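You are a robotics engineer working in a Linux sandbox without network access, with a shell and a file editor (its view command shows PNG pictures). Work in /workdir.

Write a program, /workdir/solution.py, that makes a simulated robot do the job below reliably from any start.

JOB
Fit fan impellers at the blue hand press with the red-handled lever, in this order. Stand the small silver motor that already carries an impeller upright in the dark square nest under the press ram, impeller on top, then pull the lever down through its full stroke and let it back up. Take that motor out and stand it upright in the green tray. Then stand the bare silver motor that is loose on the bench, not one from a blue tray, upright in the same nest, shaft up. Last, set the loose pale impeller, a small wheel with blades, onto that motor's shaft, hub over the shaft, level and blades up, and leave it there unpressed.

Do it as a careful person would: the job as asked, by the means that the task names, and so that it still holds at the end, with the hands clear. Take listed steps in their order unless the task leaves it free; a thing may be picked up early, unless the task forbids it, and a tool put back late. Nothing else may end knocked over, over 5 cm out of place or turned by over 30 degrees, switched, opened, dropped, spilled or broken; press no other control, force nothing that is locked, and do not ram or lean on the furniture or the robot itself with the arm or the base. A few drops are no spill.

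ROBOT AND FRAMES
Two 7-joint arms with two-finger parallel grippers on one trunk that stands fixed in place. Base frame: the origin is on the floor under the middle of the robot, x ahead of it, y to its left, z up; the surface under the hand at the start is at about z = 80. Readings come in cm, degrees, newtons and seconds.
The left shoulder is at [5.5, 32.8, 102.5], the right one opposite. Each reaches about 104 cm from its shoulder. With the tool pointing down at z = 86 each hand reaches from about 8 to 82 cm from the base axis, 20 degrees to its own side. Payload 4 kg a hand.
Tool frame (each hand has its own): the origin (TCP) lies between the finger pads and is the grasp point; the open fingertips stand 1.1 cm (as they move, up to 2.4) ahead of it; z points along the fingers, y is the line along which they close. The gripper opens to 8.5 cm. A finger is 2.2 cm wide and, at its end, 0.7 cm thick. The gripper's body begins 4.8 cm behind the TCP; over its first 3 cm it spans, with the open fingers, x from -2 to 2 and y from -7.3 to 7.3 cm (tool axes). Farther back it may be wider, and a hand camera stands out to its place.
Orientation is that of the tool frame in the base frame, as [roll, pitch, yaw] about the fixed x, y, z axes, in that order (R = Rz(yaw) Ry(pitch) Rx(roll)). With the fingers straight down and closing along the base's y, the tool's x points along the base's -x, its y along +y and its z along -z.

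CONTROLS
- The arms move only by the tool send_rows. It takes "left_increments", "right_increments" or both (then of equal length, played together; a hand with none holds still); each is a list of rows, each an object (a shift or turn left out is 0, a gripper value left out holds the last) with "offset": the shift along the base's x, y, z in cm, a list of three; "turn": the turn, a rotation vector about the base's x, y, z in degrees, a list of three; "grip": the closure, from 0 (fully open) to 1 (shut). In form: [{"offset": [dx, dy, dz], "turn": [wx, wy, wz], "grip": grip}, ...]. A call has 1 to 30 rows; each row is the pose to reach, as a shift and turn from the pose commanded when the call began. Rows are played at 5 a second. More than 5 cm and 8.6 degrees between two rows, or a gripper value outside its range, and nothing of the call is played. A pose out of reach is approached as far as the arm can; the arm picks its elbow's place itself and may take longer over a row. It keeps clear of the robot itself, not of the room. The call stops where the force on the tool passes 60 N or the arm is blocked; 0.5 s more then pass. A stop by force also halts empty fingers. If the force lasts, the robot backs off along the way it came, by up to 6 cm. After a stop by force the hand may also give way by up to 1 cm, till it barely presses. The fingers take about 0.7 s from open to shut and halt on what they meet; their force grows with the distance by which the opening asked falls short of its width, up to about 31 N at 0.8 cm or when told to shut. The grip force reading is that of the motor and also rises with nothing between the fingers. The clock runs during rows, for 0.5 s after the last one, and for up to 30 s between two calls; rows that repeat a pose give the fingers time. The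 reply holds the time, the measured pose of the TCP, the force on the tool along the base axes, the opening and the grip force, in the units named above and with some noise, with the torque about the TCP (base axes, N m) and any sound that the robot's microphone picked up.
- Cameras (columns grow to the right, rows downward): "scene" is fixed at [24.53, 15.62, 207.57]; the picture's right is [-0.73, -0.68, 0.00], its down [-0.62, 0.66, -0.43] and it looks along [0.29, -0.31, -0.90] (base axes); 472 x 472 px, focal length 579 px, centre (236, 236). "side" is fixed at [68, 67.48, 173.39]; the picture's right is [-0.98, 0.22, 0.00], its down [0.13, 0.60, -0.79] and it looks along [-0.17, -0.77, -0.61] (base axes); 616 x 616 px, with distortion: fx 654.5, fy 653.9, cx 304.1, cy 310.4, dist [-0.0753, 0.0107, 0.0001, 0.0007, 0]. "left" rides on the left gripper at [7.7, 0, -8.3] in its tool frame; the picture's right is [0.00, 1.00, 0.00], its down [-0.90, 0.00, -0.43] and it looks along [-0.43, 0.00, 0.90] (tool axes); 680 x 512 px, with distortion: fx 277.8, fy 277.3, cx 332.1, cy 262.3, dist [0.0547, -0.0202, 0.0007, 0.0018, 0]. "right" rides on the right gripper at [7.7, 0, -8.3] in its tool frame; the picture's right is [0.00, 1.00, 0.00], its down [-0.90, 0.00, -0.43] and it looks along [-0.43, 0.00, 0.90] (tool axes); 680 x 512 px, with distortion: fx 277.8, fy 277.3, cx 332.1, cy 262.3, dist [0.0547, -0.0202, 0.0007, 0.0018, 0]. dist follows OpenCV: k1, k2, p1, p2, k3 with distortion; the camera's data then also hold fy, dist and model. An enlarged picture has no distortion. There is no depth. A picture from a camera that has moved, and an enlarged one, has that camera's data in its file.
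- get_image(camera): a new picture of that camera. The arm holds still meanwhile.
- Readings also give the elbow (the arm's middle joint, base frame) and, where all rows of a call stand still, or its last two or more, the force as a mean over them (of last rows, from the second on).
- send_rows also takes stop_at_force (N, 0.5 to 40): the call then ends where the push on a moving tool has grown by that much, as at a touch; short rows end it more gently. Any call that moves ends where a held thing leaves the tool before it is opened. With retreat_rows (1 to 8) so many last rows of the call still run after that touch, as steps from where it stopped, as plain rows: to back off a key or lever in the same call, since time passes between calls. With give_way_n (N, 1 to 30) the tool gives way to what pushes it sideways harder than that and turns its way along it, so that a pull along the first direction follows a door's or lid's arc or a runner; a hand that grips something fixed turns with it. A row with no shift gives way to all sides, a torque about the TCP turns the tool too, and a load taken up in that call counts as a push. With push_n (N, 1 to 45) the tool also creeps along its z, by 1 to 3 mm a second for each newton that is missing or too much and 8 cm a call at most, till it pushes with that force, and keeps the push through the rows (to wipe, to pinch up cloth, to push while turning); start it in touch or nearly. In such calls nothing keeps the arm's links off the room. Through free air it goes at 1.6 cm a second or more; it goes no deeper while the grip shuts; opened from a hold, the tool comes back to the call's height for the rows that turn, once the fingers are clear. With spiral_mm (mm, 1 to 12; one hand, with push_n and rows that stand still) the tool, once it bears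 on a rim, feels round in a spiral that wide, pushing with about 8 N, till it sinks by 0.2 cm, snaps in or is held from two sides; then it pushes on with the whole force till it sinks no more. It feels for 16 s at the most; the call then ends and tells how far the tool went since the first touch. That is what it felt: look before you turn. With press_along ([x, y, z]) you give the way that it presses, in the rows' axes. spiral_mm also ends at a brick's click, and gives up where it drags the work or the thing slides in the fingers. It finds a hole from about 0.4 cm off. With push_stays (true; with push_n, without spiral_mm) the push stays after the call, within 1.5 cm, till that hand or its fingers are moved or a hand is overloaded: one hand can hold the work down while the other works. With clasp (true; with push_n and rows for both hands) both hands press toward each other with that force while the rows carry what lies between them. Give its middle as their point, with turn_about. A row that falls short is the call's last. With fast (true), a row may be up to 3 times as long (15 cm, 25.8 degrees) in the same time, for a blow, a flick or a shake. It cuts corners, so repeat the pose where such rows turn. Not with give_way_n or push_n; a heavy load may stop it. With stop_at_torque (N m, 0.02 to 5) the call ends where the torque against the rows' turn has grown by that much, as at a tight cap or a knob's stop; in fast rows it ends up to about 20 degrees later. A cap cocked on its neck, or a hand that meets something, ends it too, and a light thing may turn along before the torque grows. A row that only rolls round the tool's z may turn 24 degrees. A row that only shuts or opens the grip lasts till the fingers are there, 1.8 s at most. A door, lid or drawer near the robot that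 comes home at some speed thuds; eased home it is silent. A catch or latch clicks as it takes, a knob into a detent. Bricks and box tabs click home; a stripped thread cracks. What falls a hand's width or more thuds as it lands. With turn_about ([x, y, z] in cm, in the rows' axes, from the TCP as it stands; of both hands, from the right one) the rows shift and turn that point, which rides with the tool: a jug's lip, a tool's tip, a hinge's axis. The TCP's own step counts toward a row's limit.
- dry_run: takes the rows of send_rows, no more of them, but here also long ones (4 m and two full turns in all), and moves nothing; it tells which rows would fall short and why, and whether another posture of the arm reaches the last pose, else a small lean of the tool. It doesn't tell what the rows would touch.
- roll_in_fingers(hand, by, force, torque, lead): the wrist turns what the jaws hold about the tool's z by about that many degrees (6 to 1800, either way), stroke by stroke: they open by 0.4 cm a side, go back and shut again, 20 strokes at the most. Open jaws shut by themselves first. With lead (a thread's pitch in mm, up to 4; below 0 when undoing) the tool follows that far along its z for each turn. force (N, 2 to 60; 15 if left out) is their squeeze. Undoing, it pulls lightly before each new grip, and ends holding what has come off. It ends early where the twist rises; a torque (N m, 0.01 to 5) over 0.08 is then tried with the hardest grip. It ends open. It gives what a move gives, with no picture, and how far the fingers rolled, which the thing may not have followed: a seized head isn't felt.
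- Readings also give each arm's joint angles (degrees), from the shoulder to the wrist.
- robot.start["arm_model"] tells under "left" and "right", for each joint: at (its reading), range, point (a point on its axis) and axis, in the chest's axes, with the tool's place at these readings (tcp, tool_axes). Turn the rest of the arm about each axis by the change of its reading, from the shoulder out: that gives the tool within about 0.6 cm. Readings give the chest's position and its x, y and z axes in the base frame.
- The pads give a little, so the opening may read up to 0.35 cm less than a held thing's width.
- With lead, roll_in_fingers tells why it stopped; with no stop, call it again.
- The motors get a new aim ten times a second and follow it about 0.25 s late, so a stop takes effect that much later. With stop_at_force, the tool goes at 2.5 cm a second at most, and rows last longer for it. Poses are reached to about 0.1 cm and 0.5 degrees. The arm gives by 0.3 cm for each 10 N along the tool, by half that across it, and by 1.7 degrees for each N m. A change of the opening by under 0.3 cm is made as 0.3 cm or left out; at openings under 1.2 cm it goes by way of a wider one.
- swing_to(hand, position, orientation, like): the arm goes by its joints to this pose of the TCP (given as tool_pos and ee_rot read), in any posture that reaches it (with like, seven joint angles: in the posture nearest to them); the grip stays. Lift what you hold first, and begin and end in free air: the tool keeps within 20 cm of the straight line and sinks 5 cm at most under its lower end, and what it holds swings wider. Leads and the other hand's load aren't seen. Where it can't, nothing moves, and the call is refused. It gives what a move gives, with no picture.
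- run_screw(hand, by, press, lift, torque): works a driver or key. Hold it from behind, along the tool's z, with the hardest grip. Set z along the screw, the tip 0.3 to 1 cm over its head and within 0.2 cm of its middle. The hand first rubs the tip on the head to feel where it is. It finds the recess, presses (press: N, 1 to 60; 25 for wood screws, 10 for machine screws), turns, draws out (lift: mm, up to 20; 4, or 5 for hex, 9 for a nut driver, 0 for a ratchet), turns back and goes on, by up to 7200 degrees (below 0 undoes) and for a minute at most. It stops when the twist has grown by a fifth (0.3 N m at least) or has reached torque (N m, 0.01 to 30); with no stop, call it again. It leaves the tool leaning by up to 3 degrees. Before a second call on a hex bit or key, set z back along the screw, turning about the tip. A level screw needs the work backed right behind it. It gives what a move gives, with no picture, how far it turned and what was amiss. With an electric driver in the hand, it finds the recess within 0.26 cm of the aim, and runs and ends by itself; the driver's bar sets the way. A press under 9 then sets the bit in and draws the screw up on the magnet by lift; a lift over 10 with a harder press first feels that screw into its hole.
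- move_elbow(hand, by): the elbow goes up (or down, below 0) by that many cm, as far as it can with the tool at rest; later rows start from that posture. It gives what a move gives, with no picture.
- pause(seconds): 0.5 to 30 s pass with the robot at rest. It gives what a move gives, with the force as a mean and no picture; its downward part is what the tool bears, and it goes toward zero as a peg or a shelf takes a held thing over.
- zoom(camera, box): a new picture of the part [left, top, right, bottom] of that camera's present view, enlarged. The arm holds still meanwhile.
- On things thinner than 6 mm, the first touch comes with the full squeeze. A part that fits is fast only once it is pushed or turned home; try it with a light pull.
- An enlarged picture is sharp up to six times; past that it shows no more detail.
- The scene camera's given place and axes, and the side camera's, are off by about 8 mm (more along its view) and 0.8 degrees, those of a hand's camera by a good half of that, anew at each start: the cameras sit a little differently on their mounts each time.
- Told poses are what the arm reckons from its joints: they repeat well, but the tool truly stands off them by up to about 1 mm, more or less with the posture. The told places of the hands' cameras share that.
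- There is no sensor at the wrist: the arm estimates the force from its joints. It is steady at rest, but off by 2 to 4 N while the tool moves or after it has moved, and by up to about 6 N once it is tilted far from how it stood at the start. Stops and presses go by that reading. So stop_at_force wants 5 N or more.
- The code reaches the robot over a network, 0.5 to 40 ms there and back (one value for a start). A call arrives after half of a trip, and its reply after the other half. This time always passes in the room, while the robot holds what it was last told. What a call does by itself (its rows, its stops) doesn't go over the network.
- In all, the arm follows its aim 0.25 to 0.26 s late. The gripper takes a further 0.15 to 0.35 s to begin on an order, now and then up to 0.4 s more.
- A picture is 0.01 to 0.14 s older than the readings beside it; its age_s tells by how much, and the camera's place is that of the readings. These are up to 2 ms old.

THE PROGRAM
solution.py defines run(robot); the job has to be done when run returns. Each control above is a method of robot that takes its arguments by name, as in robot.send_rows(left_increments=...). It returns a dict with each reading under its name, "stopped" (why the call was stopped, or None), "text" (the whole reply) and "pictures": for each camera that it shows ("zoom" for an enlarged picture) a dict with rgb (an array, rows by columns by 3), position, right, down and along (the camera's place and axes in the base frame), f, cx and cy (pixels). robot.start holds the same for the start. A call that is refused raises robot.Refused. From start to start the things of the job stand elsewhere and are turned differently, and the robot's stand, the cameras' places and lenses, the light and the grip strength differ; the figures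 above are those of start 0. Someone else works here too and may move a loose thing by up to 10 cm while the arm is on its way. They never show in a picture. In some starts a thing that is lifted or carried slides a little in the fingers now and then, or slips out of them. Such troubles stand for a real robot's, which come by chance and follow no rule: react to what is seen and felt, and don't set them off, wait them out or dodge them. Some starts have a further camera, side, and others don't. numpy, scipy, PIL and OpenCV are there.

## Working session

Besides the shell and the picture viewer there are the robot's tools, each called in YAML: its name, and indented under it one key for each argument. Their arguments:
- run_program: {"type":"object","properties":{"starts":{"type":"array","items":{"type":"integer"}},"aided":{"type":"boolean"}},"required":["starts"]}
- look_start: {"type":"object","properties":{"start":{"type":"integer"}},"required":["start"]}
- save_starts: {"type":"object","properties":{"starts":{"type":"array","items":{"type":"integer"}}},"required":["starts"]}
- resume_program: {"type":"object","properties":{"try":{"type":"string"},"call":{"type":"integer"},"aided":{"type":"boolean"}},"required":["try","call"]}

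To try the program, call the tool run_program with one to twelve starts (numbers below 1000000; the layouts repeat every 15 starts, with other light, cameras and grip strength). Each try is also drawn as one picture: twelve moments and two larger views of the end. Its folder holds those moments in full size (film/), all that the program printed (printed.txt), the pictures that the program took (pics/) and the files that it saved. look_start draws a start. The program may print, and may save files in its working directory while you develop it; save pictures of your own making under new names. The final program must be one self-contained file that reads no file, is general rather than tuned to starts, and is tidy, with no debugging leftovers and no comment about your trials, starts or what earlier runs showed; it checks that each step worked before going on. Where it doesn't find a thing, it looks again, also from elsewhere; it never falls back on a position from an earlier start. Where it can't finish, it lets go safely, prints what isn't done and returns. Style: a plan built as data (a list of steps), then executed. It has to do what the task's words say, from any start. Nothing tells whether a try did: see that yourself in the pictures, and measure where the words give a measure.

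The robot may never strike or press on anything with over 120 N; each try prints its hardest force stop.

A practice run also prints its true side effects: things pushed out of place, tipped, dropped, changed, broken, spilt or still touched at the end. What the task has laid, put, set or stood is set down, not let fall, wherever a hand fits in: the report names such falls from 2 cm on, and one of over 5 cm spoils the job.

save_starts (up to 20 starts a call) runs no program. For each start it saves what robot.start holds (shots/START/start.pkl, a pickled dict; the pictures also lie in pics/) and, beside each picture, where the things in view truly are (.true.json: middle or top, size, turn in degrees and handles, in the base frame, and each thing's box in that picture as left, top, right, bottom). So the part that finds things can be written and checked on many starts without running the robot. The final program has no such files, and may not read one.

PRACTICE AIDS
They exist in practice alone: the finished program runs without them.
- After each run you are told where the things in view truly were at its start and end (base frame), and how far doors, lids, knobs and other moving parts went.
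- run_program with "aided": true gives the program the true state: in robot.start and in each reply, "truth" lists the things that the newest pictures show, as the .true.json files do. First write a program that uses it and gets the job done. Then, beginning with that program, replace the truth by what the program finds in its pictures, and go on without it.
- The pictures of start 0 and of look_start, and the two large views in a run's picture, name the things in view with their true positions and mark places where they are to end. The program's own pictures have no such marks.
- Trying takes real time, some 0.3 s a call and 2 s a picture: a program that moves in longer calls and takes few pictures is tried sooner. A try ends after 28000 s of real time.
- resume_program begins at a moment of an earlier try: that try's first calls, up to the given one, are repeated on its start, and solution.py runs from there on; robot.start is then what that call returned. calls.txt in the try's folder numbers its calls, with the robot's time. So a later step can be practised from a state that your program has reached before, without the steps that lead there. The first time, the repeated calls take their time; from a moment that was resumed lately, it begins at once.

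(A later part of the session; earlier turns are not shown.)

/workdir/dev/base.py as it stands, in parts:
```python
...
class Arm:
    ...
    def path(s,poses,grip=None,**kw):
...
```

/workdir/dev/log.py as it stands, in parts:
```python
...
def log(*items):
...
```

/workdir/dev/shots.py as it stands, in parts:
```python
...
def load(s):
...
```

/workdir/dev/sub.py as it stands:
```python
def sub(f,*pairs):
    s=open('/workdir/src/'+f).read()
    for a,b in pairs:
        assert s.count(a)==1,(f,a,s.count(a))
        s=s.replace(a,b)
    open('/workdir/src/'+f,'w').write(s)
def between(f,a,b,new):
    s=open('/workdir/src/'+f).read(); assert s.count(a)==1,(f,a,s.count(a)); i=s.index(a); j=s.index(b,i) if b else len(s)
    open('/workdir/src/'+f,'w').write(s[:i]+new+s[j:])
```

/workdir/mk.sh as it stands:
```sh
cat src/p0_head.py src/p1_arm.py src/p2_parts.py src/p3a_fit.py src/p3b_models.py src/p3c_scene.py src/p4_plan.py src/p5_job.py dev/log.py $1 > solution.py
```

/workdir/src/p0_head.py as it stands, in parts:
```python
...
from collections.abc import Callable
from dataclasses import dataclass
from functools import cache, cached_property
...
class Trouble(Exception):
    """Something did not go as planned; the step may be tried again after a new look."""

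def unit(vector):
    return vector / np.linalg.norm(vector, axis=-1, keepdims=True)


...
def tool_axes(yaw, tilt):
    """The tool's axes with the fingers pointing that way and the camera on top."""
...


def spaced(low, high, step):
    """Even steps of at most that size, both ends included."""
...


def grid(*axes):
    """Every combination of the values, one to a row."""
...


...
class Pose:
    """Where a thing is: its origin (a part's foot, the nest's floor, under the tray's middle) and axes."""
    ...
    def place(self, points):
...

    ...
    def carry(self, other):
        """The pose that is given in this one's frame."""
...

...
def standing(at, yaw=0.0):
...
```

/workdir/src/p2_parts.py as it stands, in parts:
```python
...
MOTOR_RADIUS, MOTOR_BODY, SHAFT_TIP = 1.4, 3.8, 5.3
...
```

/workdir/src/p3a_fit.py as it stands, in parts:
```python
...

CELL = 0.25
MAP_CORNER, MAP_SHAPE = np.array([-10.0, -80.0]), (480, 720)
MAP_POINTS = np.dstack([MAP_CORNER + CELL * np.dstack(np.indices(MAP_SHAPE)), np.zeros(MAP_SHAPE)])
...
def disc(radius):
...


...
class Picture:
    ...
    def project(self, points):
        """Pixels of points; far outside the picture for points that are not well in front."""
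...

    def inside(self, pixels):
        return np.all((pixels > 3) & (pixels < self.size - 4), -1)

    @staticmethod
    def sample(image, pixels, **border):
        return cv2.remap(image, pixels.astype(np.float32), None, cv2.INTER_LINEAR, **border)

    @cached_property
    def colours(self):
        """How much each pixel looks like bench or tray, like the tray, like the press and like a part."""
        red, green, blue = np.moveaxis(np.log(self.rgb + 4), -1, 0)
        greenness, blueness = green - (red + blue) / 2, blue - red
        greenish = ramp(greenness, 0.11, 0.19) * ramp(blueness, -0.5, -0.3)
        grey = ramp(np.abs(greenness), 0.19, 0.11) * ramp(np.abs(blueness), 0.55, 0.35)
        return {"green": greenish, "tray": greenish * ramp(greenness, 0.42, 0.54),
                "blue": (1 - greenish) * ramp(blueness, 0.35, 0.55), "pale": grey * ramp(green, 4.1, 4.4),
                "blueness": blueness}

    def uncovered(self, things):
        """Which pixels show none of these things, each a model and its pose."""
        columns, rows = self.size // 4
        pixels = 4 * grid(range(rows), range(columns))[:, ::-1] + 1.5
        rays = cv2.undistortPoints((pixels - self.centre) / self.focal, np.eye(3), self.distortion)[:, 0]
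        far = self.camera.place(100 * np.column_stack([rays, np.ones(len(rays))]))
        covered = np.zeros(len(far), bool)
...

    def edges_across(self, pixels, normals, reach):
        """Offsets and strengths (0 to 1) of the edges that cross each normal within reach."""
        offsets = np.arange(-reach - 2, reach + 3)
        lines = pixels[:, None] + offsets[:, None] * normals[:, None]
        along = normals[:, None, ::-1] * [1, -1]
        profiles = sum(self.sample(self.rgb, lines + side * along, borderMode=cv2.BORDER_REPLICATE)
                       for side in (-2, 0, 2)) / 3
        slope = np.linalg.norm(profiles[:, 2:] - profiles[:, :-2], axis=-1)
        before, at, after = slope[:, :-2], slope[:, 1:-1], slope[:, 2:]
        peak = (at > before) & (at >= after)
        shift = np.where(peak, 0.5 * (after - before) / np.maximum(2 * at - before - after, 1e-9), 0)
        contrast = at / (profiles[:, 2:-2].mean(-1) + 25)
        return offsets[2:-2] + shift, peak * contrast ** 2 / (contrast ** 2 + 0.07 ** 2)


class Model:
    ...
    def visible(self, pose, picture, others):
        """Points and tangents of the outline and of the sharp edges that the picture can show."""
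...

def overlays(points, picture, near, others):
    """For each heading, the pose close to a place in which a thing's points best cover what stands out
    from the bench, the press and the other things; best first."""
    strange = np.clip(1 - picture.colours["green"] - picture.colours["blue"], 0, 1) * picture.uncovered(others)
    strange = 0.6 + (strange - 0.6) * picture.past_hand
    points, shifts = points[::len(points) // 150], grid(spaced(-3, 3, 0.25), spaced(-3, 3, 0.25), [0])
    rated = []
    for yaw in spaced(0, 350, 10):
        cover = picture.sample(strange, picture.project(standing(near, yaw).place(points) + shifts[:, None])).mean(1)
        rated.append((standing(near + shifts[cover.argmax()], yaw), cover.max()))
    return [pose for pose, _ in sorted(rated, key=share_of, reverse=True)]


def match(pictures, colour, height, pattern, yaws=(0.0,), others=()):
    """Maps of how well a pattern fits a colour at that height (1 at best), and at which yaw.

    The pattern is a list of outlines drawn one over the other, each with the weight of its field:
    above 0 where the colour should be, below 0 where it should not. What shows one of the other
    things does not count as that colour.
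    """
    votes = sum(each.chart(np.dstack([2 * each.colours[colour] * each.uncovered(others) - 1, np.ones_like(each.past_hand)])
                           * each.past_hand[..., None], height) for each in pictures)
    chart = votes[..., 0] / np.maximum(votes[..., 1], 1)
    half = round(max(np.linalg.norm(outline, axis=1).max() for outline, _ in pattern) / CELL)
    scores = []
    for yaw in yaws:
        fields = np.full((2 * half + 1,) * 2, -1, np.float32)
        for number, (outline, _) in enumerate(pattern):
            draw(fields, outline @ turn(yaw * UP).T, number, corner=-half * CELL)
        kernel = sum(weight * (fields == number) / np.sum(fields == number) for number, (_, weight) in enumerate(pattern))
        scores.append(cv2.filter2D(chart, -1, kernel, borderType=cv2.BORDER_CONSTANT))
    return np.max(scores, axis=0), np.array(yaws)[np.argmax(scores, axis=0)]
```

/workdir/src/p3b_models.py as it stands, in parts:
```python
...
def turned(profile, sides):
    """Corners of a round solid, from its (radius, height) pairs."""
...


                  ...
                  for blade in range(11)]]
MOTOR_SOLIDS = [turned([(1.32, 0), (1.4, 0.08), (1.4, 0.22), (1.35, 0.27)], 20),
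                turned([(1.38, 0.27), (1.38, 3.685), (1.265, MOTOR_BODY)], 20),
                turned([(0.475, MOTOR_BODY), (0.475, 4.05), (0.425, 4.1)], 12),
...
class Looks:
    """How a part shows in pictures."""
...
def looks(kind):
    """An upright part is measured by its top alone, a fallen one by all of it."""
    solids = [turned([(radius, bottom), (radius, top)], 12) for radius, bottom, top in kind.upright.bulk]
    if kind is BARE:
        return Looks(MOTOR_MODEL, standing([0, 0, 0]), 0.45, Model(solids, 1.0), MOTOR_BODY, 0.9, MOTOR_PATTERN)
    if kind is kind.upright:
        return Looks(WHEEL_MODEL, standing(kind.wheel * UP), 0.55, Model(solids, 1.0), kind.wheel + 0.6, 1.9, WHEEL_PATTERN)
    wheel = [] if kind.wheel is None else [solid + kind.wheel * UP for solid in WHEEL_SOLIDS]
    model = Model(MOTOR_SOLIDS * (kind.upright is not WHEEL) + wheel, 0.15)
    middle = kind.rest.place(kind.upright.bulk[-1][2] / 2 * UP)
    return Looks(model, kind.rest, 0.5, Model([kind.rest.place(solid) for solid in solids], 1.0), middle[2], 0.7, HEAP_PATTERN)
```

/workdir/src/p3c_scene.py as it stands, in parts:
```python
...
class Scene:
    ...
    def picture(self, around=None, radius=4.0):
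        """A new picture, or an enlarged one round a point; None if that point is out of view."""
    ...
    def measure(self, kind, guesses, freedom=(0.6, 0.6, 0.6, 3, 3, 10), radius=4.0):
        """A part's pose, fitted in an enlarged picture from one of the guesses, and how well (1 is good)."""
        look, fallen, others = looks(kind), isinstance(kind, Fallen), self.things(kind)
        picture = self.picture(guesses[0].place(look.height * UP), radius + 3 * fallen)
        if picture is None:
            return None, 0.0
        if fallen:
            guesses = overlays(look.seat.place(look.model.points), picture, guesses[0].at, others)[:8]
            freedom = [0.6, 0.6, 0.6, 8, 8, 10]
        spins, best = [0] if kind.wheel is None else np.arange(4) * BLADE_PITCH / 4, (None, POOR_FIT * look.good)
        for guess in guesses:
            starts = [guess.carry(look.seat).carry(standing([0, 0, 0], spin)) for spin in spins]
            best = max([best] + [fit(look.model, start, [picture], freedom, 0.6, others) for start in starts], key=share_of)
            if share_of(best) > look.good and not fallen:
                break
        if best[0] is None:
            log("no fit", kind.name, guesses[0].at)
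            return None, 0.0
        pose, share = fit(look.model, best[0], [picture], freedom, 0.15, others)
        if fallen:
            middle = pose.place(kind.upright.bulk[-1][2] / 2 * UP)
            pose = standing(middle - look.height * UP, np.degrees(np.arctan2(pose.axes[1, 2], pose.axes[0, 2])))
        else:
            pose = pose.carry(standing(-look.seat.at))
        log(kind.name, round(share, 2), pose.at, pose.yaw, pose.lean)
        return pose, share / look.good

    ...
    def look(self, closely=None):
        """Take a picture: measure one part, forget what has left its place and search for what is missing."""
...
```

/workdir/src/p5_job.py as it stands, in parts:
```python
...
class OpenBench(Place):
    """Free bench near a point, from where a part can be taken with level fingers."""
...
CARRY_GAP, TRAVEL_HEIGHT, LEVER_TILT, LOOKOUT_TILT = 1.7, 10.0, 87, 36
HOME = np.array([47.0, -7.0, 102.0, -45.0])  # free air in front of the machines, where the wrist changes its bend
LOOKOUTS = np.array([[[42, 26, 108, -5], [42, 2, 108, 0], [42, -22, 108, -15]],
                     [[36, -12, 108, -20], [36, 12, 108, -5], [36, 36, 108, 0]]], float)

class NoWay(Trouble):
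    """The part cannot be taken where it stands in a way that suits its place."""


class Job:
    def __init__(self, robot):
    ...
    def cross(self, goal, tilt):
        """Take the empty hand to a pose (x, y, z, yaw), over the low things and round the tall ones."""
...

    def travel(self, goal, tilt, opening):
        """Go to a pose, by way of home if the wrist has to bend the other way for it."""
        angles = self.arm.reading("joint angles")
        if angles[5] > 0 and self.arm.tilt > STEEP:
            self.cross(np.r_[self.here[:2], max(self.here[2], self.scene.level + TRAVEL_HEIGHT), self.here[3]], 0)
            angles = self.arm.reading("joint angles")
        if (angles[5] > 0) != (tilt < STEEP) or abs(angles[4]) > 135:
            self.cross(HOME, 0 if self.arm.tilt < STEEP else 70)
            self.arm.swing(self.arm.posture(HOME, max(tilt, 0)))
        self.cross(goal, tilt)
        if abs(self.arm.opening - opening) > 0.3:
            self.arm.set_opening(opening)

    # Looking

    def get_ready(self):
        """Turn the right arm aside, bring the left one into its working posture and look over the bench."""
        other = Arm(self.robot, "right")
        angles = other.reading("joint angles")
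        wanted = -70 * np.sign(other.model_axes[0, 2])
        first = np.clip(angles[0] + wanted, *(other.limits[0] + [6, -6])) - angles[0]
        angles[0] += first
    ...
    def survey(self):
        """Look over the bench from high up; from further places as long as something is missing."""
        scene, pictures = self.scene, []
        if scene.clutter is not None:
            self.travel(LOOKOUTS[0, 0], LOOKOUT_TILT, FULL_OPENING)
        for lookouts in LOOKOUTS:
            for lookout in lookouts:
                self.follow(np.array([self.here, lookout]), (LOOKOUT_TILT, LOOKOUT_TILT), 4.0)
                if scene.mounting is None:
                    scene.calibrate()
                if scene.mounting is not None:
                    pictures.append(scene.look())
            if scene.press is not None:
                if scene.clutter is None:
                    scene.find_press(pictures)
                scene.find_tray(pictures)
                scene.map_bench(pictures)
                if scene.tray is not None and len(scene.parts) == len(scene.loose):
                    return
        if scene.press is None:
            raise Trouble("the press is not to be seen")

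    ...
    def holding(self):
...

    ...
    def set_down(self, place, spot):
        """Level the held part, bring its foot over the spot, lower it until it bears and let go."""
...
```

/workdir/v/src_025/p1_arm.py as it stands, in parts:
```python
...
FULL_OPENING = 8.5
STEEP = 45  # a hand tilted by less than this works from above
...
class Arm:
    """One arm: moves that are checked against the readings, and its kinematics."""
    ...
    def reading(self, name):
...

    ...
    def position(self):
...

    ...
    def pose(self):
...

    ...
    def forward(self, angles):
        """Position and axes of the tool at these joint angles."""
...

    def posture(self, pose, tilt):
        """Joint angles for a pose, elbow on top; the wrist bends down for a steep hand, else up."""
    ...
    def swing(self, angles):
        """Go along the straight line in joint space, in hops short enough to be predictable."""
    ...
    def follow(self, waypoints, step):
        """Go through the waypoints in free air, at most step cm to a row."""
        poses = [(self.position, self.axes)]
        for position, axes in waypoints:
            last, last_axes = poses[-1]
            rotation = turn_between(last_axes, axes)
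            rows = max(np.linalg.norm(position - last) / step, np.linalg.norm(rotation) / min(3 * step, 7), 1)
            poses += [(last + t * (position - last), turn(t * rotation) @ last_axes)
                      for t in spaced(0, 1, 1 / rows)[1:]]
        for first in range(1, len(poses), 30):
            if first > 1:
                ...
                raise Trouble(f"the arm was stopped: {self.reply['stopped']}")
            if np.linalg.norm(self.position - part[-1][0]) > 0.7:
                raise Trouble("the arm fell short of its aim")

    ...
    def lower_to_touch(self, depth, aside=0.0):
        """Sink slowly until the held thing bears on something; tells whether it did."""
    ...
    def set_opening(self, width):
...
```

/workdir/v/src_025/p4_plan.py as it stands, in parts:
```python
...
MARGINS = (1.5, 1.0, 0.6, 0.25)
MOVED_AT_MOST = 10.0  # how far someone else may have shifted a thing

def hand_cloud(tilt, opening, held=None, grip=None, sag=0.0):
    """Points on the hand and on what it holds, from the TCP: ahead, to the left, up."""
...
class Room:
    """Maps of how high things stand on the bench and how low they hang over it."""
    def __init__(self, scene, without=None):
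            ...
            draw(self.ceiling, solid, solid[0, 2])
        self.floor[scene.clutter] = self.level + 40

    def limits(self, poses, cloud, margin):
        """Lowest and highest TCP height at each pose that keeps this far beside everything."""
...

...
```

```bash
cd /workdir && sed -n 330,600p src/p5_job.py; cat dev/log.py dev/mishap.py dev/fallen_eval.py dev/shots.py
```

```text
        return pose

    def carry(self, place, spot=None):
        """Bring the held part close to a spot of the place, choosing another if need be."""
        kind, grip = self.scene.load.kind, self.scene.load.grip
        for _ in range(3):
            if spot is None:
                spot = (self.pair(kind, grip, self.here[None], np.zeros(1), place) or (None, None))[1]
            path = None if spot is None else self.carrying_way(Room(self.scene), kind, grip, self.here, spot, place)
            if path is not None:
                self.follow(np.vstack([self.here, path]), (grip.tilt, grip.tilt), 1.8)
                spot = place.renew(self.scene, spot)
                if spot is not None:
                    return spot
            spot = None
        raise Trouble(f"no free way to carry the {kind.name}")

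    def set_down(self, place, spot):
        """Level the held part, bring its foot over the spot, lower it until it bears and let go."""
        kind, grip, arm = self.scene.load.kind, self.scene.load.grip, self.arm
        held = self.in_hand()
        for _ in range(3):
            levelling = turn(np.degrees(np.cross(held.axes[:, 2], UP)) * (1.5 < held.lean < 6))
            axes, target = levelling @ arm.axes, spot[:3] + levelling @ (arm.position - held.at)
            low = 0.5 + kind.bulk[0][0] * np.sin(np.radians(held.lean))
            over = max(arm.position[2] - target[2], low + 0.3) * UP
            arm.follow([(np.r_[arm.position[:2], target[2]] + over, axes), (target + over, axes), (target + low * UP, axes)], 1.0)
            held = self.in_hand()
            log("  off", held.at - spot[:3])
            if np.linalg.norm(held.at - spot[:3] - low * UP) < 0.25:
                break
        miss = (held.at - spot[:3]) * [1, 1, 0]
        for left in reversed(range(6)):
            if not arm.lower_to_touch(low + 0.8, -0.8 * miss):
                raise Trouble(f"the {kind.name} met nothing to stand on")
            miss = (arm.pose.carry(self.scene.load.pose).at - spot[:3]) * [1, 1, 0]
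            log("  touch", arm.pose.carry(self.scene.load.pose).at - spot[:3], arm.reading("force"))
            if np.linalg.norm(miss) < place.tolerance or not left:
                break
            arm.shift(low * UP)
        if held.lean > 6:
            arm.set_opening(grip.width + 0.4)
            arm.follow([(grip.tool(np.r_[spot[:3], arm.yaw])[:3] - 0.1 * UP, arm.axes)], 0.15)
        self.let_go()
        self.scene.parts[kind] = standing(spot[:3], spot[3] - (grip.turn or 0))

    def let_go(self):
        log("LETGO")
        self.arm.set_opening(self.scene.load.grip.opening)
        self.scene.loose.append(self.scene.load.kind)
        self.scene.load = None

    def turn_up(self, spot):
        """Turn the hand up with a fallen part in it, keeping that part just off the bench."""
        kind, held = self.scene.load.kind, self.scene.load.pose.carry(self.scene.load.kind.rest)
        points = held.place(np.vstack([ring(radius, z, 16) for radius, *heights in kind.upright.bulk for z in heights]))
        grip, start, waypoints = kind.raised_grip, self.arm.position, []
        goal = grip.tool(spot)[:3]
        for part in spaced(0, 1, 1 / 14):
            axes = tool_axes(spot[3], kind.grips[0].tilt + part * (grip.tilt - kind.grips[0].tilt))
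            height = spot[2] + 1.2 - (points @ axes[2]).min()
            waypoints.append((np.r_[(start + part * (goal - start))[:2], height], axes))
        self.arm.follow(waypoints, 3.0)
        self.scene.load = Load(kind.raised, grip, Pose(goal, axes).relative(standing(spot[:3], spot[3])))

    def put(self, kind, place):
        """Move a part to a place, and look that it sits there."""
        plan = self.approach(kind, place)
        if plan is None:
            return
        grip, yaw, spot = plan
        self.take(kind, grip, yaw)
        spot = self.carry(place, spot)
        if isinstance(kind, Fallen) and grip is kind.grips[0]:
            self.turn_up(spot)
            kind, grip = kind.raised, kind.raised_grip
        self.set_down(place, spot)
        try:
            viewpoint = place.viewpoint(self.scene, grip.tool(spot))
            self.arm.shift((viewpoint[2] - self.here[2]) * UP, 0.6)
            self.cross(viewpoint, grip.tilt)
        except Trouble:
            del self.scene.parts[kind]
            raise
        picture = self.scene.look(closely=kind)
        if isinstance(place, Tray):
            self.scene.check_tray(picture)
        if kind not in self.scene.parts or not place.holds(self.scene, self.scene.parts[kind]):
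            raise Trouble(f"the {kind.name} does not sit right")

    def move(self, kind, place):
        """Put a part in its place: first stand it up if it has fallen; go by the open bench if it is hemmed in."""
        while True:
            form = self.find(kind, place)
            goal = place if form is kind else Clearing(self.scene.parts[form].at, form, turn_up=True)
            try:
                self.put(form, goal)
            except NoWay:
                near = self.scene.parts[form].at
                self.put(form, OpenBench(near) if form is kind else Clearing(near, form, turn_up=False))
                self.put(form, goal)
            if form is kind:
                return

    # The lever

    def lever_pose(self, angle, aim):
        """The hand as a fork round the handle, pointing along aim, with the lever pulled by that angle."""
        elevation = np.radians(LEVER_REST + angle)
        handle = self.scene.press.axes @ [np.cos(elevation), 0, np.sin(elevation)]
        closing = unit(np.cross(aim, handle))
        position = self.scene.press.place(LEVER_PIVOT) + LEVER_GRIP * handle - 0.5 * aim
        return position, np.column_stack([np.cross(closing, aim), closing, aim])

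    def lever_angle(self, aim):
        x, _, z = self.scene.press.local(self.arm.position + 0.5 * aim) - LEVER_PIVOT
        return np.degrees(np.arctan2(z, x)) % 360 - LEVER_REST

    def pull_lever(self):
        """Pull the lever to its stop with the fingers loosely round the handle, and guide it back."""
        def slack(yaw):
            aim = pointing(yaw, LEVER_TILT)
            positions = [self.lever_pose(angle, aim)[0] for angle in (0, 35, 70, 106)]
            return self.arm.slack(np.array(positions + [positions[0] - 21 * aim]), yaw, LEVER_TILT).min()

        yaw = max(self.scene.press.yaw + spaced(-30, -60, 5), key=slack)
        aim = pointing(yaw, LEVER_TILT)
        position, axes = self.lever_pose(0, aim)
        self.travel(np.r_[position - 21 * aim, yaw], LEVER_TILT, 6.5)
        self.arm.follow([(position - 7 * aim, axes)], 2.5)
        if self.arm.send([(position - gap * aim, axes) for gap in spaced(6.5, 0, 0.5)], stop_at_force=10):
            raise Trouble("the fingers met something beside the handle")
        self.arm.set_opening(3.4)

        def sweep(first, last):
            poses = [self.lever_pose(angle, aim) for angle in spaced(first, last, 3 if last < 90 else 0.75)[1:]]
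            return self.arm.send(poses, origin=self.lever_pose(first, aim))

        angle, reached, at_stop = 0, 0, False
        for goal in [87, *range(99, 120, 3)]:
            if sweep(angle, goal):
                angle = self.lever_angle(aim)
                break
            gained, angle, reached = self.lever_angle(aim) - reached, goal, self.lever_angle(aim)
            force = np.linalg.norm(self.arm.reading("force"))
            log("lever", goal, reached, force)
            at_stop = reached > LEVER_STROKE - 1.5 and gained < 1.2 or reached > LEVER_STROKE + 2.5
            if at_stop or force > 48:
                break
        sweep(angle, 80)
        sweep(80, 0)
        self.arm.set_opening(6.5)
        self.arm.follow([(position - 7 * aim, axes), (position - 21 * aim, tool_axes(yaw, LEVER_TILT))], 2.5)
        if reached < LEVER_STROKE - 1.5:
            raise Trouble("the lever did not go through its stroke")

    def wheel_in_nest(self):
        """How much higher than an unpressed one the impeller in the nest seems."""
        self.travel(Nest().viewpoint(self.scene), BY_THE_BODY.tilt, BY_THE_BODY.opening)
        pose, _ = self.scene.measure(FITTED, [self.scene.parts[FITTED]])
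        if pose is None or np.linalg.norm(pose.at - self.scene.press.at) > 1:
            del self.scene.parts[FITTED]
            raise Trouble("the motor is not seen in the nest")
        log("wheel height", self.scene.above_ground(FITTED, pose))
        return self.scene.above_ground(FITTED, pose)

    def press_impeller(self):
        """Work the lever, and look that the impeller went down the shaft."""
        if not self.nest_gauged:
            self.scene.press.at[2] += self.wheel_in_nest()
            self.nest_gauged = True
        self.pull_lever()
        if self.wheel_in_nest() > (PRESSED.wheel - FITTED.wheel) / 2:
            raise Trouble("the impeller was not pressed on")
        self.scene.parts[PRESSED] = self.scene.parts.pop(FITTED)
        self.scene.loose[self.scene.loose.index(FITTED)] = PRESSED

    # Getting clear

    def stand_clear(self):
        """Lift the empty hand over the low things and draw it back a little, as far as the arm allows."""
        goal = np.r_[self.here[:2], max(self.here[2], self.scene.level + TRAVEL_HEIGHT + 1), self.here[3]]
        goals = goal - np.outer([4, 2, 0], np.r_[heading(goal[3]), 0])
        slack = self.arm.slack(goals[:, :3], goal[3], self.arm.tilt)
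        self.cross(goals[np.minimum(slack, 1).argmax()], self.arm.tilt)

    def recover(self):
        """After trouble: stand what is still held on the bench, get clear and look again."""
        if self.holding():
            try:
                bench = OpenBench(self.arm.position)
                self.set_down(bench, self.carry(bench))
            except Trouble:
                if self.holding():
                    self.arm.lower_to_touch(self.arm.position[2] - self.scene.level - 1.5)
        if self.scene.load is not None:
            self.dropped = self.scene.load.kind
            self.let_go()
        if self.scene.clutter is not None:
            self.stand_clear()
            self.scene.look()


# --------------------------------------------------------------------------------------- the plan

@dataclass(frozen=True)
class Step:
    """One step of the job; one that rests on the last has that one checked again before a new attempt."""
    words: str
    action: Callable
    arguments: tuple = ()
    rests_on_last: bool = False


PLAN = [
    Step("look over the bench", Job.get_ready),
    Step("stand the motor that carries an impeller in the nest", Job.move, (FITTED, Nest())),
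    Step("pull the lever through its stroke and let it back up", Job.press_impeller, rests_on_last=True),
    Step("stand that motor in the green tray", Job.move, (PRESSED, Tray())),
    Step("stand the bare motor in the nest", Job.move, (BARE, Nest())),
    Step("set the loose impeller on its shaft", Job.move, (WHEEL, Shaft()), rests_on_last=True),
    Step("take the hand away", Job.stand_clear),
]
ATTEMPTS = 8


def attempt(robot, job, steps):
    """Carry out the steps; after trouble, get into a safe state. Tells whether all went well."""
    try:
        for step in steps:
            step.action(job, *step.arguments)
        return True
    except (Trouble, robot.Refused) as trouble:
        print(f"Trouble while trying to {step.words}: {trouble}.")
        log("at", job.here, job.arm.opening)
    try:
        job.recover()
    except (Trouble, robot.Refused) as trouble:
        print(f"Trouble while getting clear: {trouble}.")
    return False


def run(robot):
    job = Job(robot)
    LOG.job = job
    for number, step in enumerate(PLAN):
        again = PLAN[number - step.rests_on_last:number + 1]
        if not any(attempt(robot, job, again if count else [step]) for count in range(ATTEMPTS)):
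            print("Not done: " + "; ".join(each.words for each in PLAN[number:]) + ".")
            return
        log("DONE", step.words)
    print("The job is done.")


class LOG:
    job = None
    count = 0


def log(*items):
    def show(x):
        if isinstance(x, np.ndarray):
            return "[" + " ".join(f"{v:.2f}" for v in x) + "]"
        return f"{x:.2f}" if isinstance(x, (float, np.floating)) else str(x)
    if LOG.job is not None:
        with open("log.txt", "a") as f:
            f.write(f"{LOG.job.arm.reply['time']:.0f} " + " ".join(map(show, items)) + "\n")


def _dump_pictures(original):
    def picture(self, *a, **k):
        import pickle
        p = original(self, *a, **k)
        if p is not None and LOG.job is not None:
            LOG.count += 1
            flat = lambda q: None if q is None else (q.at, q.axes)
            pickle.dump(dict(n=LOG.count, time=self.arm.reply["time"], camera=flat(p.camera), tool=flat(self.arm.pose), opening=self.arm.opening,
                             press=flat(self.press), tray=flat(self.tray), parts={k.name: flat(v) for k, v in self.parts.items()}, args=a),
                        open("shots.pkl", "ab"))
        return p
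    return picture


Scene.picture = _dump_pictures(Scene.picture)


# ---- practice harness: lets parts go in mid-carry, to produce fallen parts
MISHAP = dict(kinds=MISHAP_KINDS, left=dict())
_follow = Job.follow


def _follow_and_lose(self, path, tilts, step):
    load = self.scene.load
    name = load and load.kind.name
    if load is None or name not in MISHAP["kinds"] or MISHAP["left"].get(name, 1) == 0:
        return _follow(self, path, tilts, step)
    MISHAP["left"][name] = 0
    rng = np.random.default_rng(int(np.asarray(self.robot.start["pictures"]["left"]["rgb"], np.int64).sum()) + len(name))
    cut = int(len(path) * rng.uniform(*MISHAP["kinds"][name]))
    _follow(self, path[:max(cut, 3)], tilts, step)
    arm = self.arm
    if load.kind is BARE or load.kind is PRESSED:
        arm.follow([(arm.position + 1.5 * UP, tool_axes(arm.yaw, arm.tilt - 42))], 2.5)
        arm.set_opening(load.grip.opening)
    elif load.kind is FITTED:
        arm.set_opening(3.3)
        arm.shift(-3 * heading(arm.yaw), 0.6)
    else:
        arm.set_opening(6.8)
    arm.shift(-3 * heading(arm.yaw) + 2 * UP, 2)
    arm.set_opening(0)
    log("MISHAP", name, self.here)
    raise Trouble("practice mishap")


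Job.follow = _follow_and_lose
import sys,time; sys.path.insert(0,'/workdir/dev')
from shots import *
def cases():
    for run,kind,ts in (('026_start61','fallen bare motor',(263,282,289,314,339,341,356)),('026_start63','fallen pressed motor',(189,211,293,318,337,348,366,381,403,418))):
        ss=shots(run)
        for t in ts:
            s=min((s for s in ss if s['args']),key=lambda s:abs(s['time']-t))
            yield f"{run[-2:]} {t}",KINDS[kind],s
def overlay(pic,d,kind,pose,sc):
    im=d['rgb'][...,::-1].copy()
    if pose is not None:
        look=S.looks(kind); pts,_=look.model.visible(pose.carry(look.seat),pic,[])
        for u,v in pic.project(pts): cv2.circle(im,(int(u),int(v)),1,(0,0,255),-1)
    return im
if __name__=='__main__':
    ims=[]
    for name,kind,s in cases():
        pic,sc,d=load(s); at=s['args'][0]-S.looks(kind).height*S.UP
        t0=time.time(); pose,r=sc.measure(kind,[S.standing(at)])
        print(name,round(r*S.looks(kind).good,2),pose and pose.at.round(2),pose and round(pose.yaw),round(time.time()-t0,1))
        ims.append(label(overlay(pic,d,kind,pose,sc),name))
    tiles(ims,6,240)
import sys,glob,json,os,pickle
sys.path.insert(0,'/workdir')
import numpy as np, cv2
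import solution as S
def shots(run):
    f=open(f'/workdir/runs/{run}/shots.pkl','rb'); out=[]
    while True:
        try: out.append(pickle.load(f))
        except EOFError: break
    fs=[f for f in sorted(glob.glob(f'/workdir/runs/{run}/pics/*.png'),key=lambda f:int(os.path.basename(f).split('_')[0])) if not os.path.basename(f).startswith('000')]
    fs=fs[len(fs)-len(out):]
    for s,f in zip(out,fs): s['file']=f
    return out
KINDS={k.name:k for k in (S.FITTED,S.PRESSED,S.BARE,S.WHEEL,*S.FALLEN)}
def load(s):
    d=json.load(open(s['file'].replace('.png','.json'))); d['rgb']=cv2.imread(s['file'])[...,::-1]
    tool=S.Pose(*s['tool'])
    pic=S.Picture(d,S.Pose(*s['camera']),[(S.gripper_model(s['opening']),tool)])
    class A: side='left'; pose=tool
    class R: start={'pictures':{'left':None}}
    sc=S.Scene(R,A); sc.press=s['press'] and S.Pose(*s['press']); sc.tray=s['tray'] and S.Pose(*s['tray'])
    sc.parts={KINDS[k]:S.Pose(*v) for k,v in s['parts'].items()}
    sc.mounting=tool.relative(pic.camera); sc.picture=lambda *a,**k:pic
    return pic,sc,d
def tiles(images,cols,H,out='/workdir/v/t.png'):
    ims=[cv2.resize(i,(H,H)) for i in images]
    while len(ims)%cols: ims.append(np.zeros_like(ims[0]))
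    cv2.imwrite(out,np.vstack([np.hstack(ims[i:i+cols]) for i in range(0,len(ims),cols)]))
def label(im,text):
    im=np.ascontiguousarray(im); cv2.putText(im,text,(6,28),cv2.FONT_HERSHEY_SIMPLEX,0.9*im.shape[0]/512,(0,255,255),2); return im
```

```bash
cd /workdir && sh mk.sh && python - <<'E'
import sys; sys.path.insert(0,'dev')
from sub import *
sub('p3b_models.py',("""MOTOR_SOLIDS = [turned([(1.32, 0), (1.4, 0.08), (1.4, 0.22), (1.35, 0.27)], 20),
                turned([(1.38, 0.27), (1.38, 3.685), (1.265, MOTOR_BODY)], 20),""","""MOTOR_SOLIDS = [turned([(1.34, 0), (1.41, 0.07), (1.41, 0.62)], 20),
                turned([(1.38, 0.62), (1.38, 3.685), (1.265, MOTOR_BODY)], 20),"""))
E
sh mk.sh && time python dev/fallen_eval.py
```

```text
61 263 0.5 [58.14  4.64 79.87] -35 0.5
61 282 0.43 [56.95  5.5  79.74] 145 0.5
61 289 0.42 [56.96  5.5  79.71] 144 0.5
61 314 0.46 [54.49 16.15 79.71] 103 0.5
61 339 0.0 None None 0.5
61 341 0.0 None None 0.5
61 356 0.58 [54.87 14.54 79.8 ] -77 0.5
63 189 0.51 [ 52.64 -12.11  80.  ] -176 2.1
63 211 0.67 [ 52.65 -12.14  80.03] -176 2.0
63 293 0.0 None None 1.8
63 318 0.56 [ 34.61 -10.5   80.05] -146 2.0
63 337 0.43 [ 34.87 -10.24  80.78] -146 1.9
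63 348 0.55 [ 34.56 -10.63  80.05] -146 2.1
63 366 0.69 [ 34.55 -10.63  80.02] -146 2.1
63 381 0.7 [39.08 -4.93 80.04] -136 2.2
63 403 0.46 [39.08 -4.63 80.21] -138 2.1
63 418 0.55 [39.13 -4.83 80.01] -136 2.1
real	0m24.953s
user	0m27.966s
sys	0m0.077s
```

View /workdir/v/t.png

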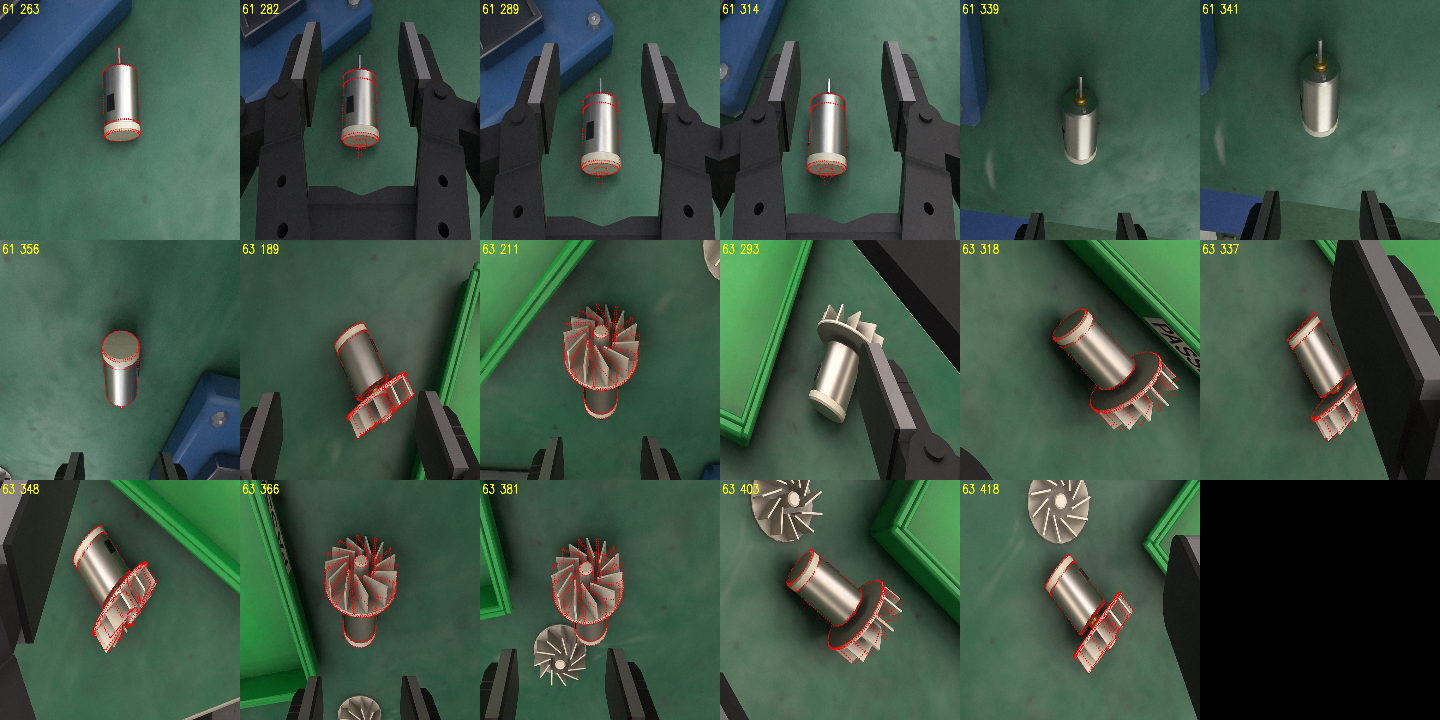

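```bash
cd /workdir && python - <<'E'
import sys; sys.path.insert(0,'dev')
from sub import *
between('p3a_fit.py','def overlays(','def match(','''def overlays(model, seat, picture, near, others):
    """For each heading, the pose close to a place in which a model's edges best lie on a picture's; best first."""
    shifts, rated = grid(spaced(-3, 3, 0.2), spaced(-3, 3, 0.2), [0]), []
    for yaw in spaced(0, 350, 10):
        points, tangents = model.visible(standing(near, yaw).carry(seat), picture, others)
        if len(points) > 20:
            dx, dy = (picture.project(points + 0.01 * tangents) - picture.project(points)).T
            ways = np.round(np.arctan2(dy, dx) / np.pi * EDGE_WAYS) % EDGE_WAYS
            cover = sum(picture.sample(edges, picture.project(points[ways == way] + shifts[:, None])).sum(1)
                        for way, edges in enumerate(picture.edge_maps) if way in ways) / len(points)
            rated.append((standing(near + shifts[cover.argmax()], yaw), cover.max()))
    return [pose for pose, _ in sorted(rated, key=share_of, reverse=True)]


''')
sub('p3a_fit.py',('''    def edges_across(self''','''    @cached_property
    def edge_maps(self):
        """For each way that an edge can run, how strong an edge runs that way close to each pixel."""
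        dx, dy = (cv2.Sobel(self.rgb, cv2.CV_32F, *order) / 4 for order in ((1, 0), (0, 1)))
        slopes = np.array([np.linalg.norm(dy * np.cos(angle) - dx * np.sin(angle), axis=-1)
                           for angle in np.arange(EDGE_WAYS, dtype=np.float32) * np.pi / EDGE_WAYS])
        contrast = slopes * (slopes > 0.9 * slopes.max(0)) * self.past_hand / (self.rgb.mean(-1) + 25)
        return [cv2.blur(cv2.dilate(each ** 2 / (each ** 2 + 0.1 ** 2), np.ones((5, 5))), (5, 5)) for each in contrast]

    def edges_across(self'''),("CELL = 0.25\n","CELL, EDGE_WAYS = 0.25, 8\n"))
sub('p3c_scene.py',("guesses = overlays(look.seat.place(look.model.points), picture, guesses[0].at, others)[:8]","guesses = guesses + overlays(look.model, look.seat, picture, guesses[0].at, others)[:10]"))
sub('p3b_models.py',("return Looks(model, kind.rest, 0.5,","return Looks(model, kind.rest, 0.48,"))
E
sh mk.sh && time python dev/fallen_eval.py
```

```text
61 263 0.5 [58.15  4.64 79.87] -35 1.0
61 282 0.5 [58.15  4.68 79.94] -35 1.0
61 289 0.47 [58.16  4.67 79.89] -35 1.1
61 314 0.52 [54.82 14.73 79.89] -77 1.1
61 339 0.55 [54.82 14.68 79.94] -76 1.1
61 341 0.56 [54.82 14.69 79.94] -76 1.1
61 356 0.6 [54.87 14.54 79.79] -77 0.9
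63 189 0.51 [ 52.64 -12.11  80.  ] -176 5.0
63 211 0.67 [ 52.65 -12.14  80.03] -176 4.3
63 293 0.46 [ 34.68 -10.49  80.12] -147 3.7
63 318 0.48 [ 34.66 -10.3   80.23] -148 4.6
63 337 0.43 [ 34.88 -10.24  80.8 ] -146 4.1
63 348 0.55 [ 34.56 -10.63  80.05] -146 4.4
63 366 0.69 [ 34.55 -10.63  80.02] -146 4.3
63 381 0.7 [39.08 -4.93 80.04] -136 4.5
63 403 0.46 [39.08 -4.62 80.21] -138 4.7
63 418 0.55 [39.13 -4.83 80.01] -136 5.3
real	0m53.210s
user	0m52.646s
sys	0m1.403s
```

View /workdir/v/t.png

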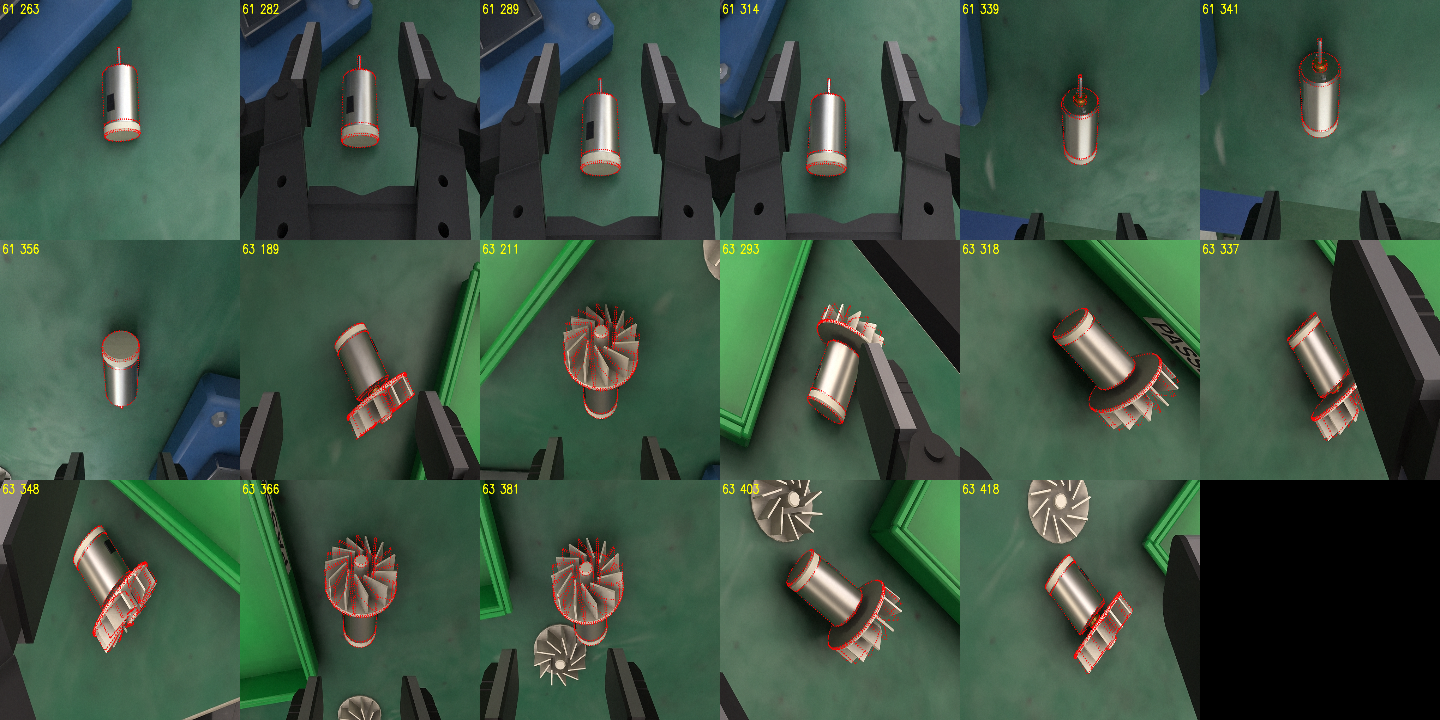

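```bash
cd /workdir && sed -i 's/return Looks(model, kind.rest, 0.48,/return Looks(model, kind.rest, 0.45,/' src/p3b_models.py && ls runs/026_start63 && tail -40 runs/026_start63/printed.txt | cut -c1-170 && grep -n "" runs/026_start63/log.txt | sed -n '/^[0-9]*:41[0-9] /,$p' | grep -v candidate | head -40 | cut -c1-200; tail -5 runs/026_start63/calls.txt | cut -c1-300
```

```text
calls.txt
film
film.png
log.txt
pics
printed.txt
shots.pkl
solution.py
Trouble while trying to stand the motor that carries an impeller in the nest: practice mishap.
Trouble while trying to stand that motor in the green tray: practice mishap.
Trouble while trying to stand that motor in the green tray: the arm was stopped: stopped in row 11 (left hand): the held thing left the tool; the commanded pose is now th
Trouble while trying to stand that motor in the green tray: the fingers did not close on the fallen pressed motor.
Trouble while trying to stand that motor in the green tray: the arm fell short of its aim.
Trouble while trying to stand that motor in the green tray: the arm fell short of its aim.
Trouble while trying to stand that motor in the green tray: the arm fell short of its aim.
Trouble while trying to stand that motor in the green tray: the arm fell short of its aim.
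Trouble while trying to stand that motor in the green tray: the arm fell short of its aim.
Not done: stand that motor in the green tray; stand the bare motor in the nest; set the loose impeller on its shaft; take the hand away.
117:416 no fit pressed motor [76.25 28.75 80.16]
119:418 fallen pressed motor 0.55 [39.14 -4.81 80.09] -136.10 0.00
120:418    snapped fallen pressed motor [39.14 -4.82 80.06]
121:423 tray 0.82 0.60 [39.88 -24.58 80.06] 43.71
122:428 >> left hand out of reach, approached as far as the arm can: row 12 (row 12: joint 3, 5 at its end (1 is at the shoulder); short by 1.1 cm and 5.0 degree
123:428 at [43.74 -12.28 101.94 -28.53] 8.48
124:432 >> left hand out of reach, approached as far as the arm can: row 3 (row 3: joint 3, 5 at its end (1 is at the shoulder); short by 2.0 cm and 6.0 degrees)
125:432 at [40.16 -10.36 101.95 -27.95] 8.48
126:436 >> left hand out of reach, approached as far as the arm can: row 3 (row 3: joint 3, 5 at its end (1 is at the shoulder); short by 1.0 cm and 3.0 degrees)
127:436 at [38.23 -8.25 101.88 -30.31] 8.48
128:441 >> left hand out of reach, approached as far as the arm can: row 3 (row 3: joint 3, 5 at its end (1 is at the shoulder); short by 1.4 cm and 4.0 degrees)
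129:441 at [35.89 -6.33 101.89 -31.35] 8.48
130:445 >> left hand out of reach, approached as far as the arm can: row 3 (row 3: joint 3, 5 at its end (1 is at the shoulder); short by 1.1 cm and 3.0 degrees)
131:445 at [34.27 -4.58 101.80 -33.03] 8.48
262 443.5 s get_image
263 445.0 s send_rows
264 446.9 s send_rows
265 447.9 s pause
266 448.0 s get_image
```

```bash
cd /workdir && python - <<'E'
import sys; sys.path.insert(0,'dev')
from sub import *
between('p5_job.py','    def travel(self','    # Looking','''    def swing(self, goal, tilt):
        """Go by the joints into the posture for a pose; with the arm held high if the direct way is not free."""
        first, last = self.arm.reading("joint angles"), self.arm.posture(goal, tilt)
        high = [np.r_[angles[0], 0, angles[2], 90, angles[4:]] for angles in (first, last)]
        room, hand = Room(self.scene), hand_cloud(0, self.arm.opening) @ tool_axes(0, 0)
        for postures in ([first, last], [first, *high, last]):
            way = np.vstack([np.linspace(*ends, 40) for ends in zip(postures, postures[1:])])
            if room.free(np.vstack([Pose(*self.arm.forward(angles)).place(hand) for angles in way])):
                for angles in postures[1:]:
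                    self.arm.swing(angles)
                return
        raise Trouble("no free way to swing the arm")

    def travel(self, goal, tilt, opening):
        """Go to a pose, by way of home if the wrist has to bend the other way or a joint is wound up."""
        _, _, upper_twist, _, lower_twist, bend, _ = self.arm.reading("joint angles")
        wound = abs(upper_twist) > 110 or abs(lower_twist) > 135
        if wound or (bend > 0) != (tilt < STEEP) or (bend > 0) != (self.arm.tilt < STEEP):
            with suppress(FellShort):
                if (bend > 0) != (self.arm.tilt < STEEP) and not wound:
                    raised = np.maximum(self.here, [-np.inf, -np.inf, self.scene.level + TRAVEL_HEIGHT, -np.inf])
                    self.cross(raised, 0 if bend > 0 else 70)
                self.cross(HOME, 0 if self.arm.tilt < STEEP else 70)
            self.swing(HOME, max(tilt, 0))
        self.cross(goal, tilt)
        if abs(self.arm.opening - opening) > 0.3:
            self.arm.set_opening(opening)

''')
sub('p5_job.py',('''            self.travel(LOOKOUTS[0, 0], LOOKOUT_TILT, FULL_OPENING)
''','''            self.travel(LOOKOUTS[0, 0], LOOKOUT_TILT, FULL_OPENING)
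            self.swing(LOOKOUTS[0, 0], LOOKOUT_TILT)
'''),
('''        if self.holding():
            try:
                bench = OpenBench(self.arm.position)
                self.set_down(bench, self.carry(bench))
            except Trouble:
                if self.holding():
                    self.arm.lower_to_touch(self.arm.position[2] - self.scene.level - 1.5)
''','''        if self.holding():
            with suppress(Trouble, self.robot.Refused):
                bench = OpenBench(self.arm.position)
                self.set_down(bench, self.carry(bench))
        if self.holding():
            with suppress(self.robot.Refused):
                self.arm.lower_to_touch(self.arm.position[2] - self.scene.level - 1.5)
'''))
sub('p0_head.py',("from dataclasses import","from contextlib import suppress\nfrom dataclasses import"),
('''def unit(vector):''','''class FellShort(Trouble):
    """The arm did not get to a pose."""


class NoWay(Trouble):
    """A part cannot be taken where it stands in a way that suits its place."""


def unit(vector):'''))
sub('p5_job.py',('''class NoWay(Trouble):
    """The part cannot be taken where it stands in a way that suits its place."""


''',''))
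sub('p1_arm.py',('raise Trouble("the arm fell short of its aim")','raise FellShort("the arm fell short of its aim")'),
('''            if np.linalg.norm(self.position - part[-1][0]) > 0.7:''','''            log("J", self.reading("joint angles").round()) if np.abs(self.reading("joint angles")[[2, 4]]).max() > 100 else None
            if np.linalg.norm(self.position - part[-1][0]) > 0.7:'''))
sub('p4_plan.py',('''    def limits(self, poses''','''    def free(self, points):
        """Whether all the points keep well away from everything."""
        cells = tuple(np.clip((points[:, :2] - MAP_CORNER) / CELL, 0, np.subtract(MAP_SHAPE, 1)).astype(int).T)
        tops = np.where(np.isfinite(self.ceiling), self.level + TALL, np.maximum(self.floor, self.level))
        return np.all(points[:, 2] > cv2.dilate(tops.astype(np.float32), disc(2.0))[cells] + 1.5)

    def limits(self, poses'''),("self.level + 40","self.level + TALL"),("MOVED_AT_MOST = 10.0","TALL = 45.0  # the height that is assumed for the press with its lever, and for unknown things\nMOVED_AT_MOST = 10.0"))
E
sh mk.sh && python - <<'E'
import sys,pickle; sys.path.insert(0,'/workdir'); sys.path.insert(0,'/workdir/dev')
import numpy as np, solution as S, glob
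st=pickle.load(open(sorted(glob.glob('/workdir/shots/*/start.pkl'))[0],'rb'))
class R: start=st
a=S.Arm(R,'left')
A,B=a.posture(S.HOME,0),a.posture(S.HOME,70)
print(A.round(),B.round(),a.posture(S.LOOKOUTS[0,0],36).round())
hand=S.hand_cloud(0,8.5)@S.tool_axes(0,0)
def ext(ps):
    P=np.vstack([S.Pose(*a.forward(q)).place(hand) for e in zip(ps,ps[1:]) for q in np.linspace(*e,40)])
    return P.min(0).round(),P.max(0).round(), P[P[:,2]<125].max(0).round()
print(ext([A,B]))
hi=lambda q:np.r_[q[0],0,q[2],90,q[4:]]
print(ext([A,hi(A),hi(B),B]))
print(ext([B,hi(B)]))
E
```

```text
[44. 38.  0. 57. -0. 85.  1.] [ 43.  22.  -0. 135.   2. -47.  -1.] [ 16. -15.  -0. 124.  11.  37. -18.]
(array([ 20., -16.,  94.]), array([ 57.,  20., 137.]), array([ 57.,  20., 125.]))
(array([ 20., -16., 100.]), array([ 57.,  20., 169.]), array([ 57.,  20., 125.]))
(array([ 20., -16., 100.]), array([ 57.,  20., 169.]), array([ 57.,  20., 125.]))
```

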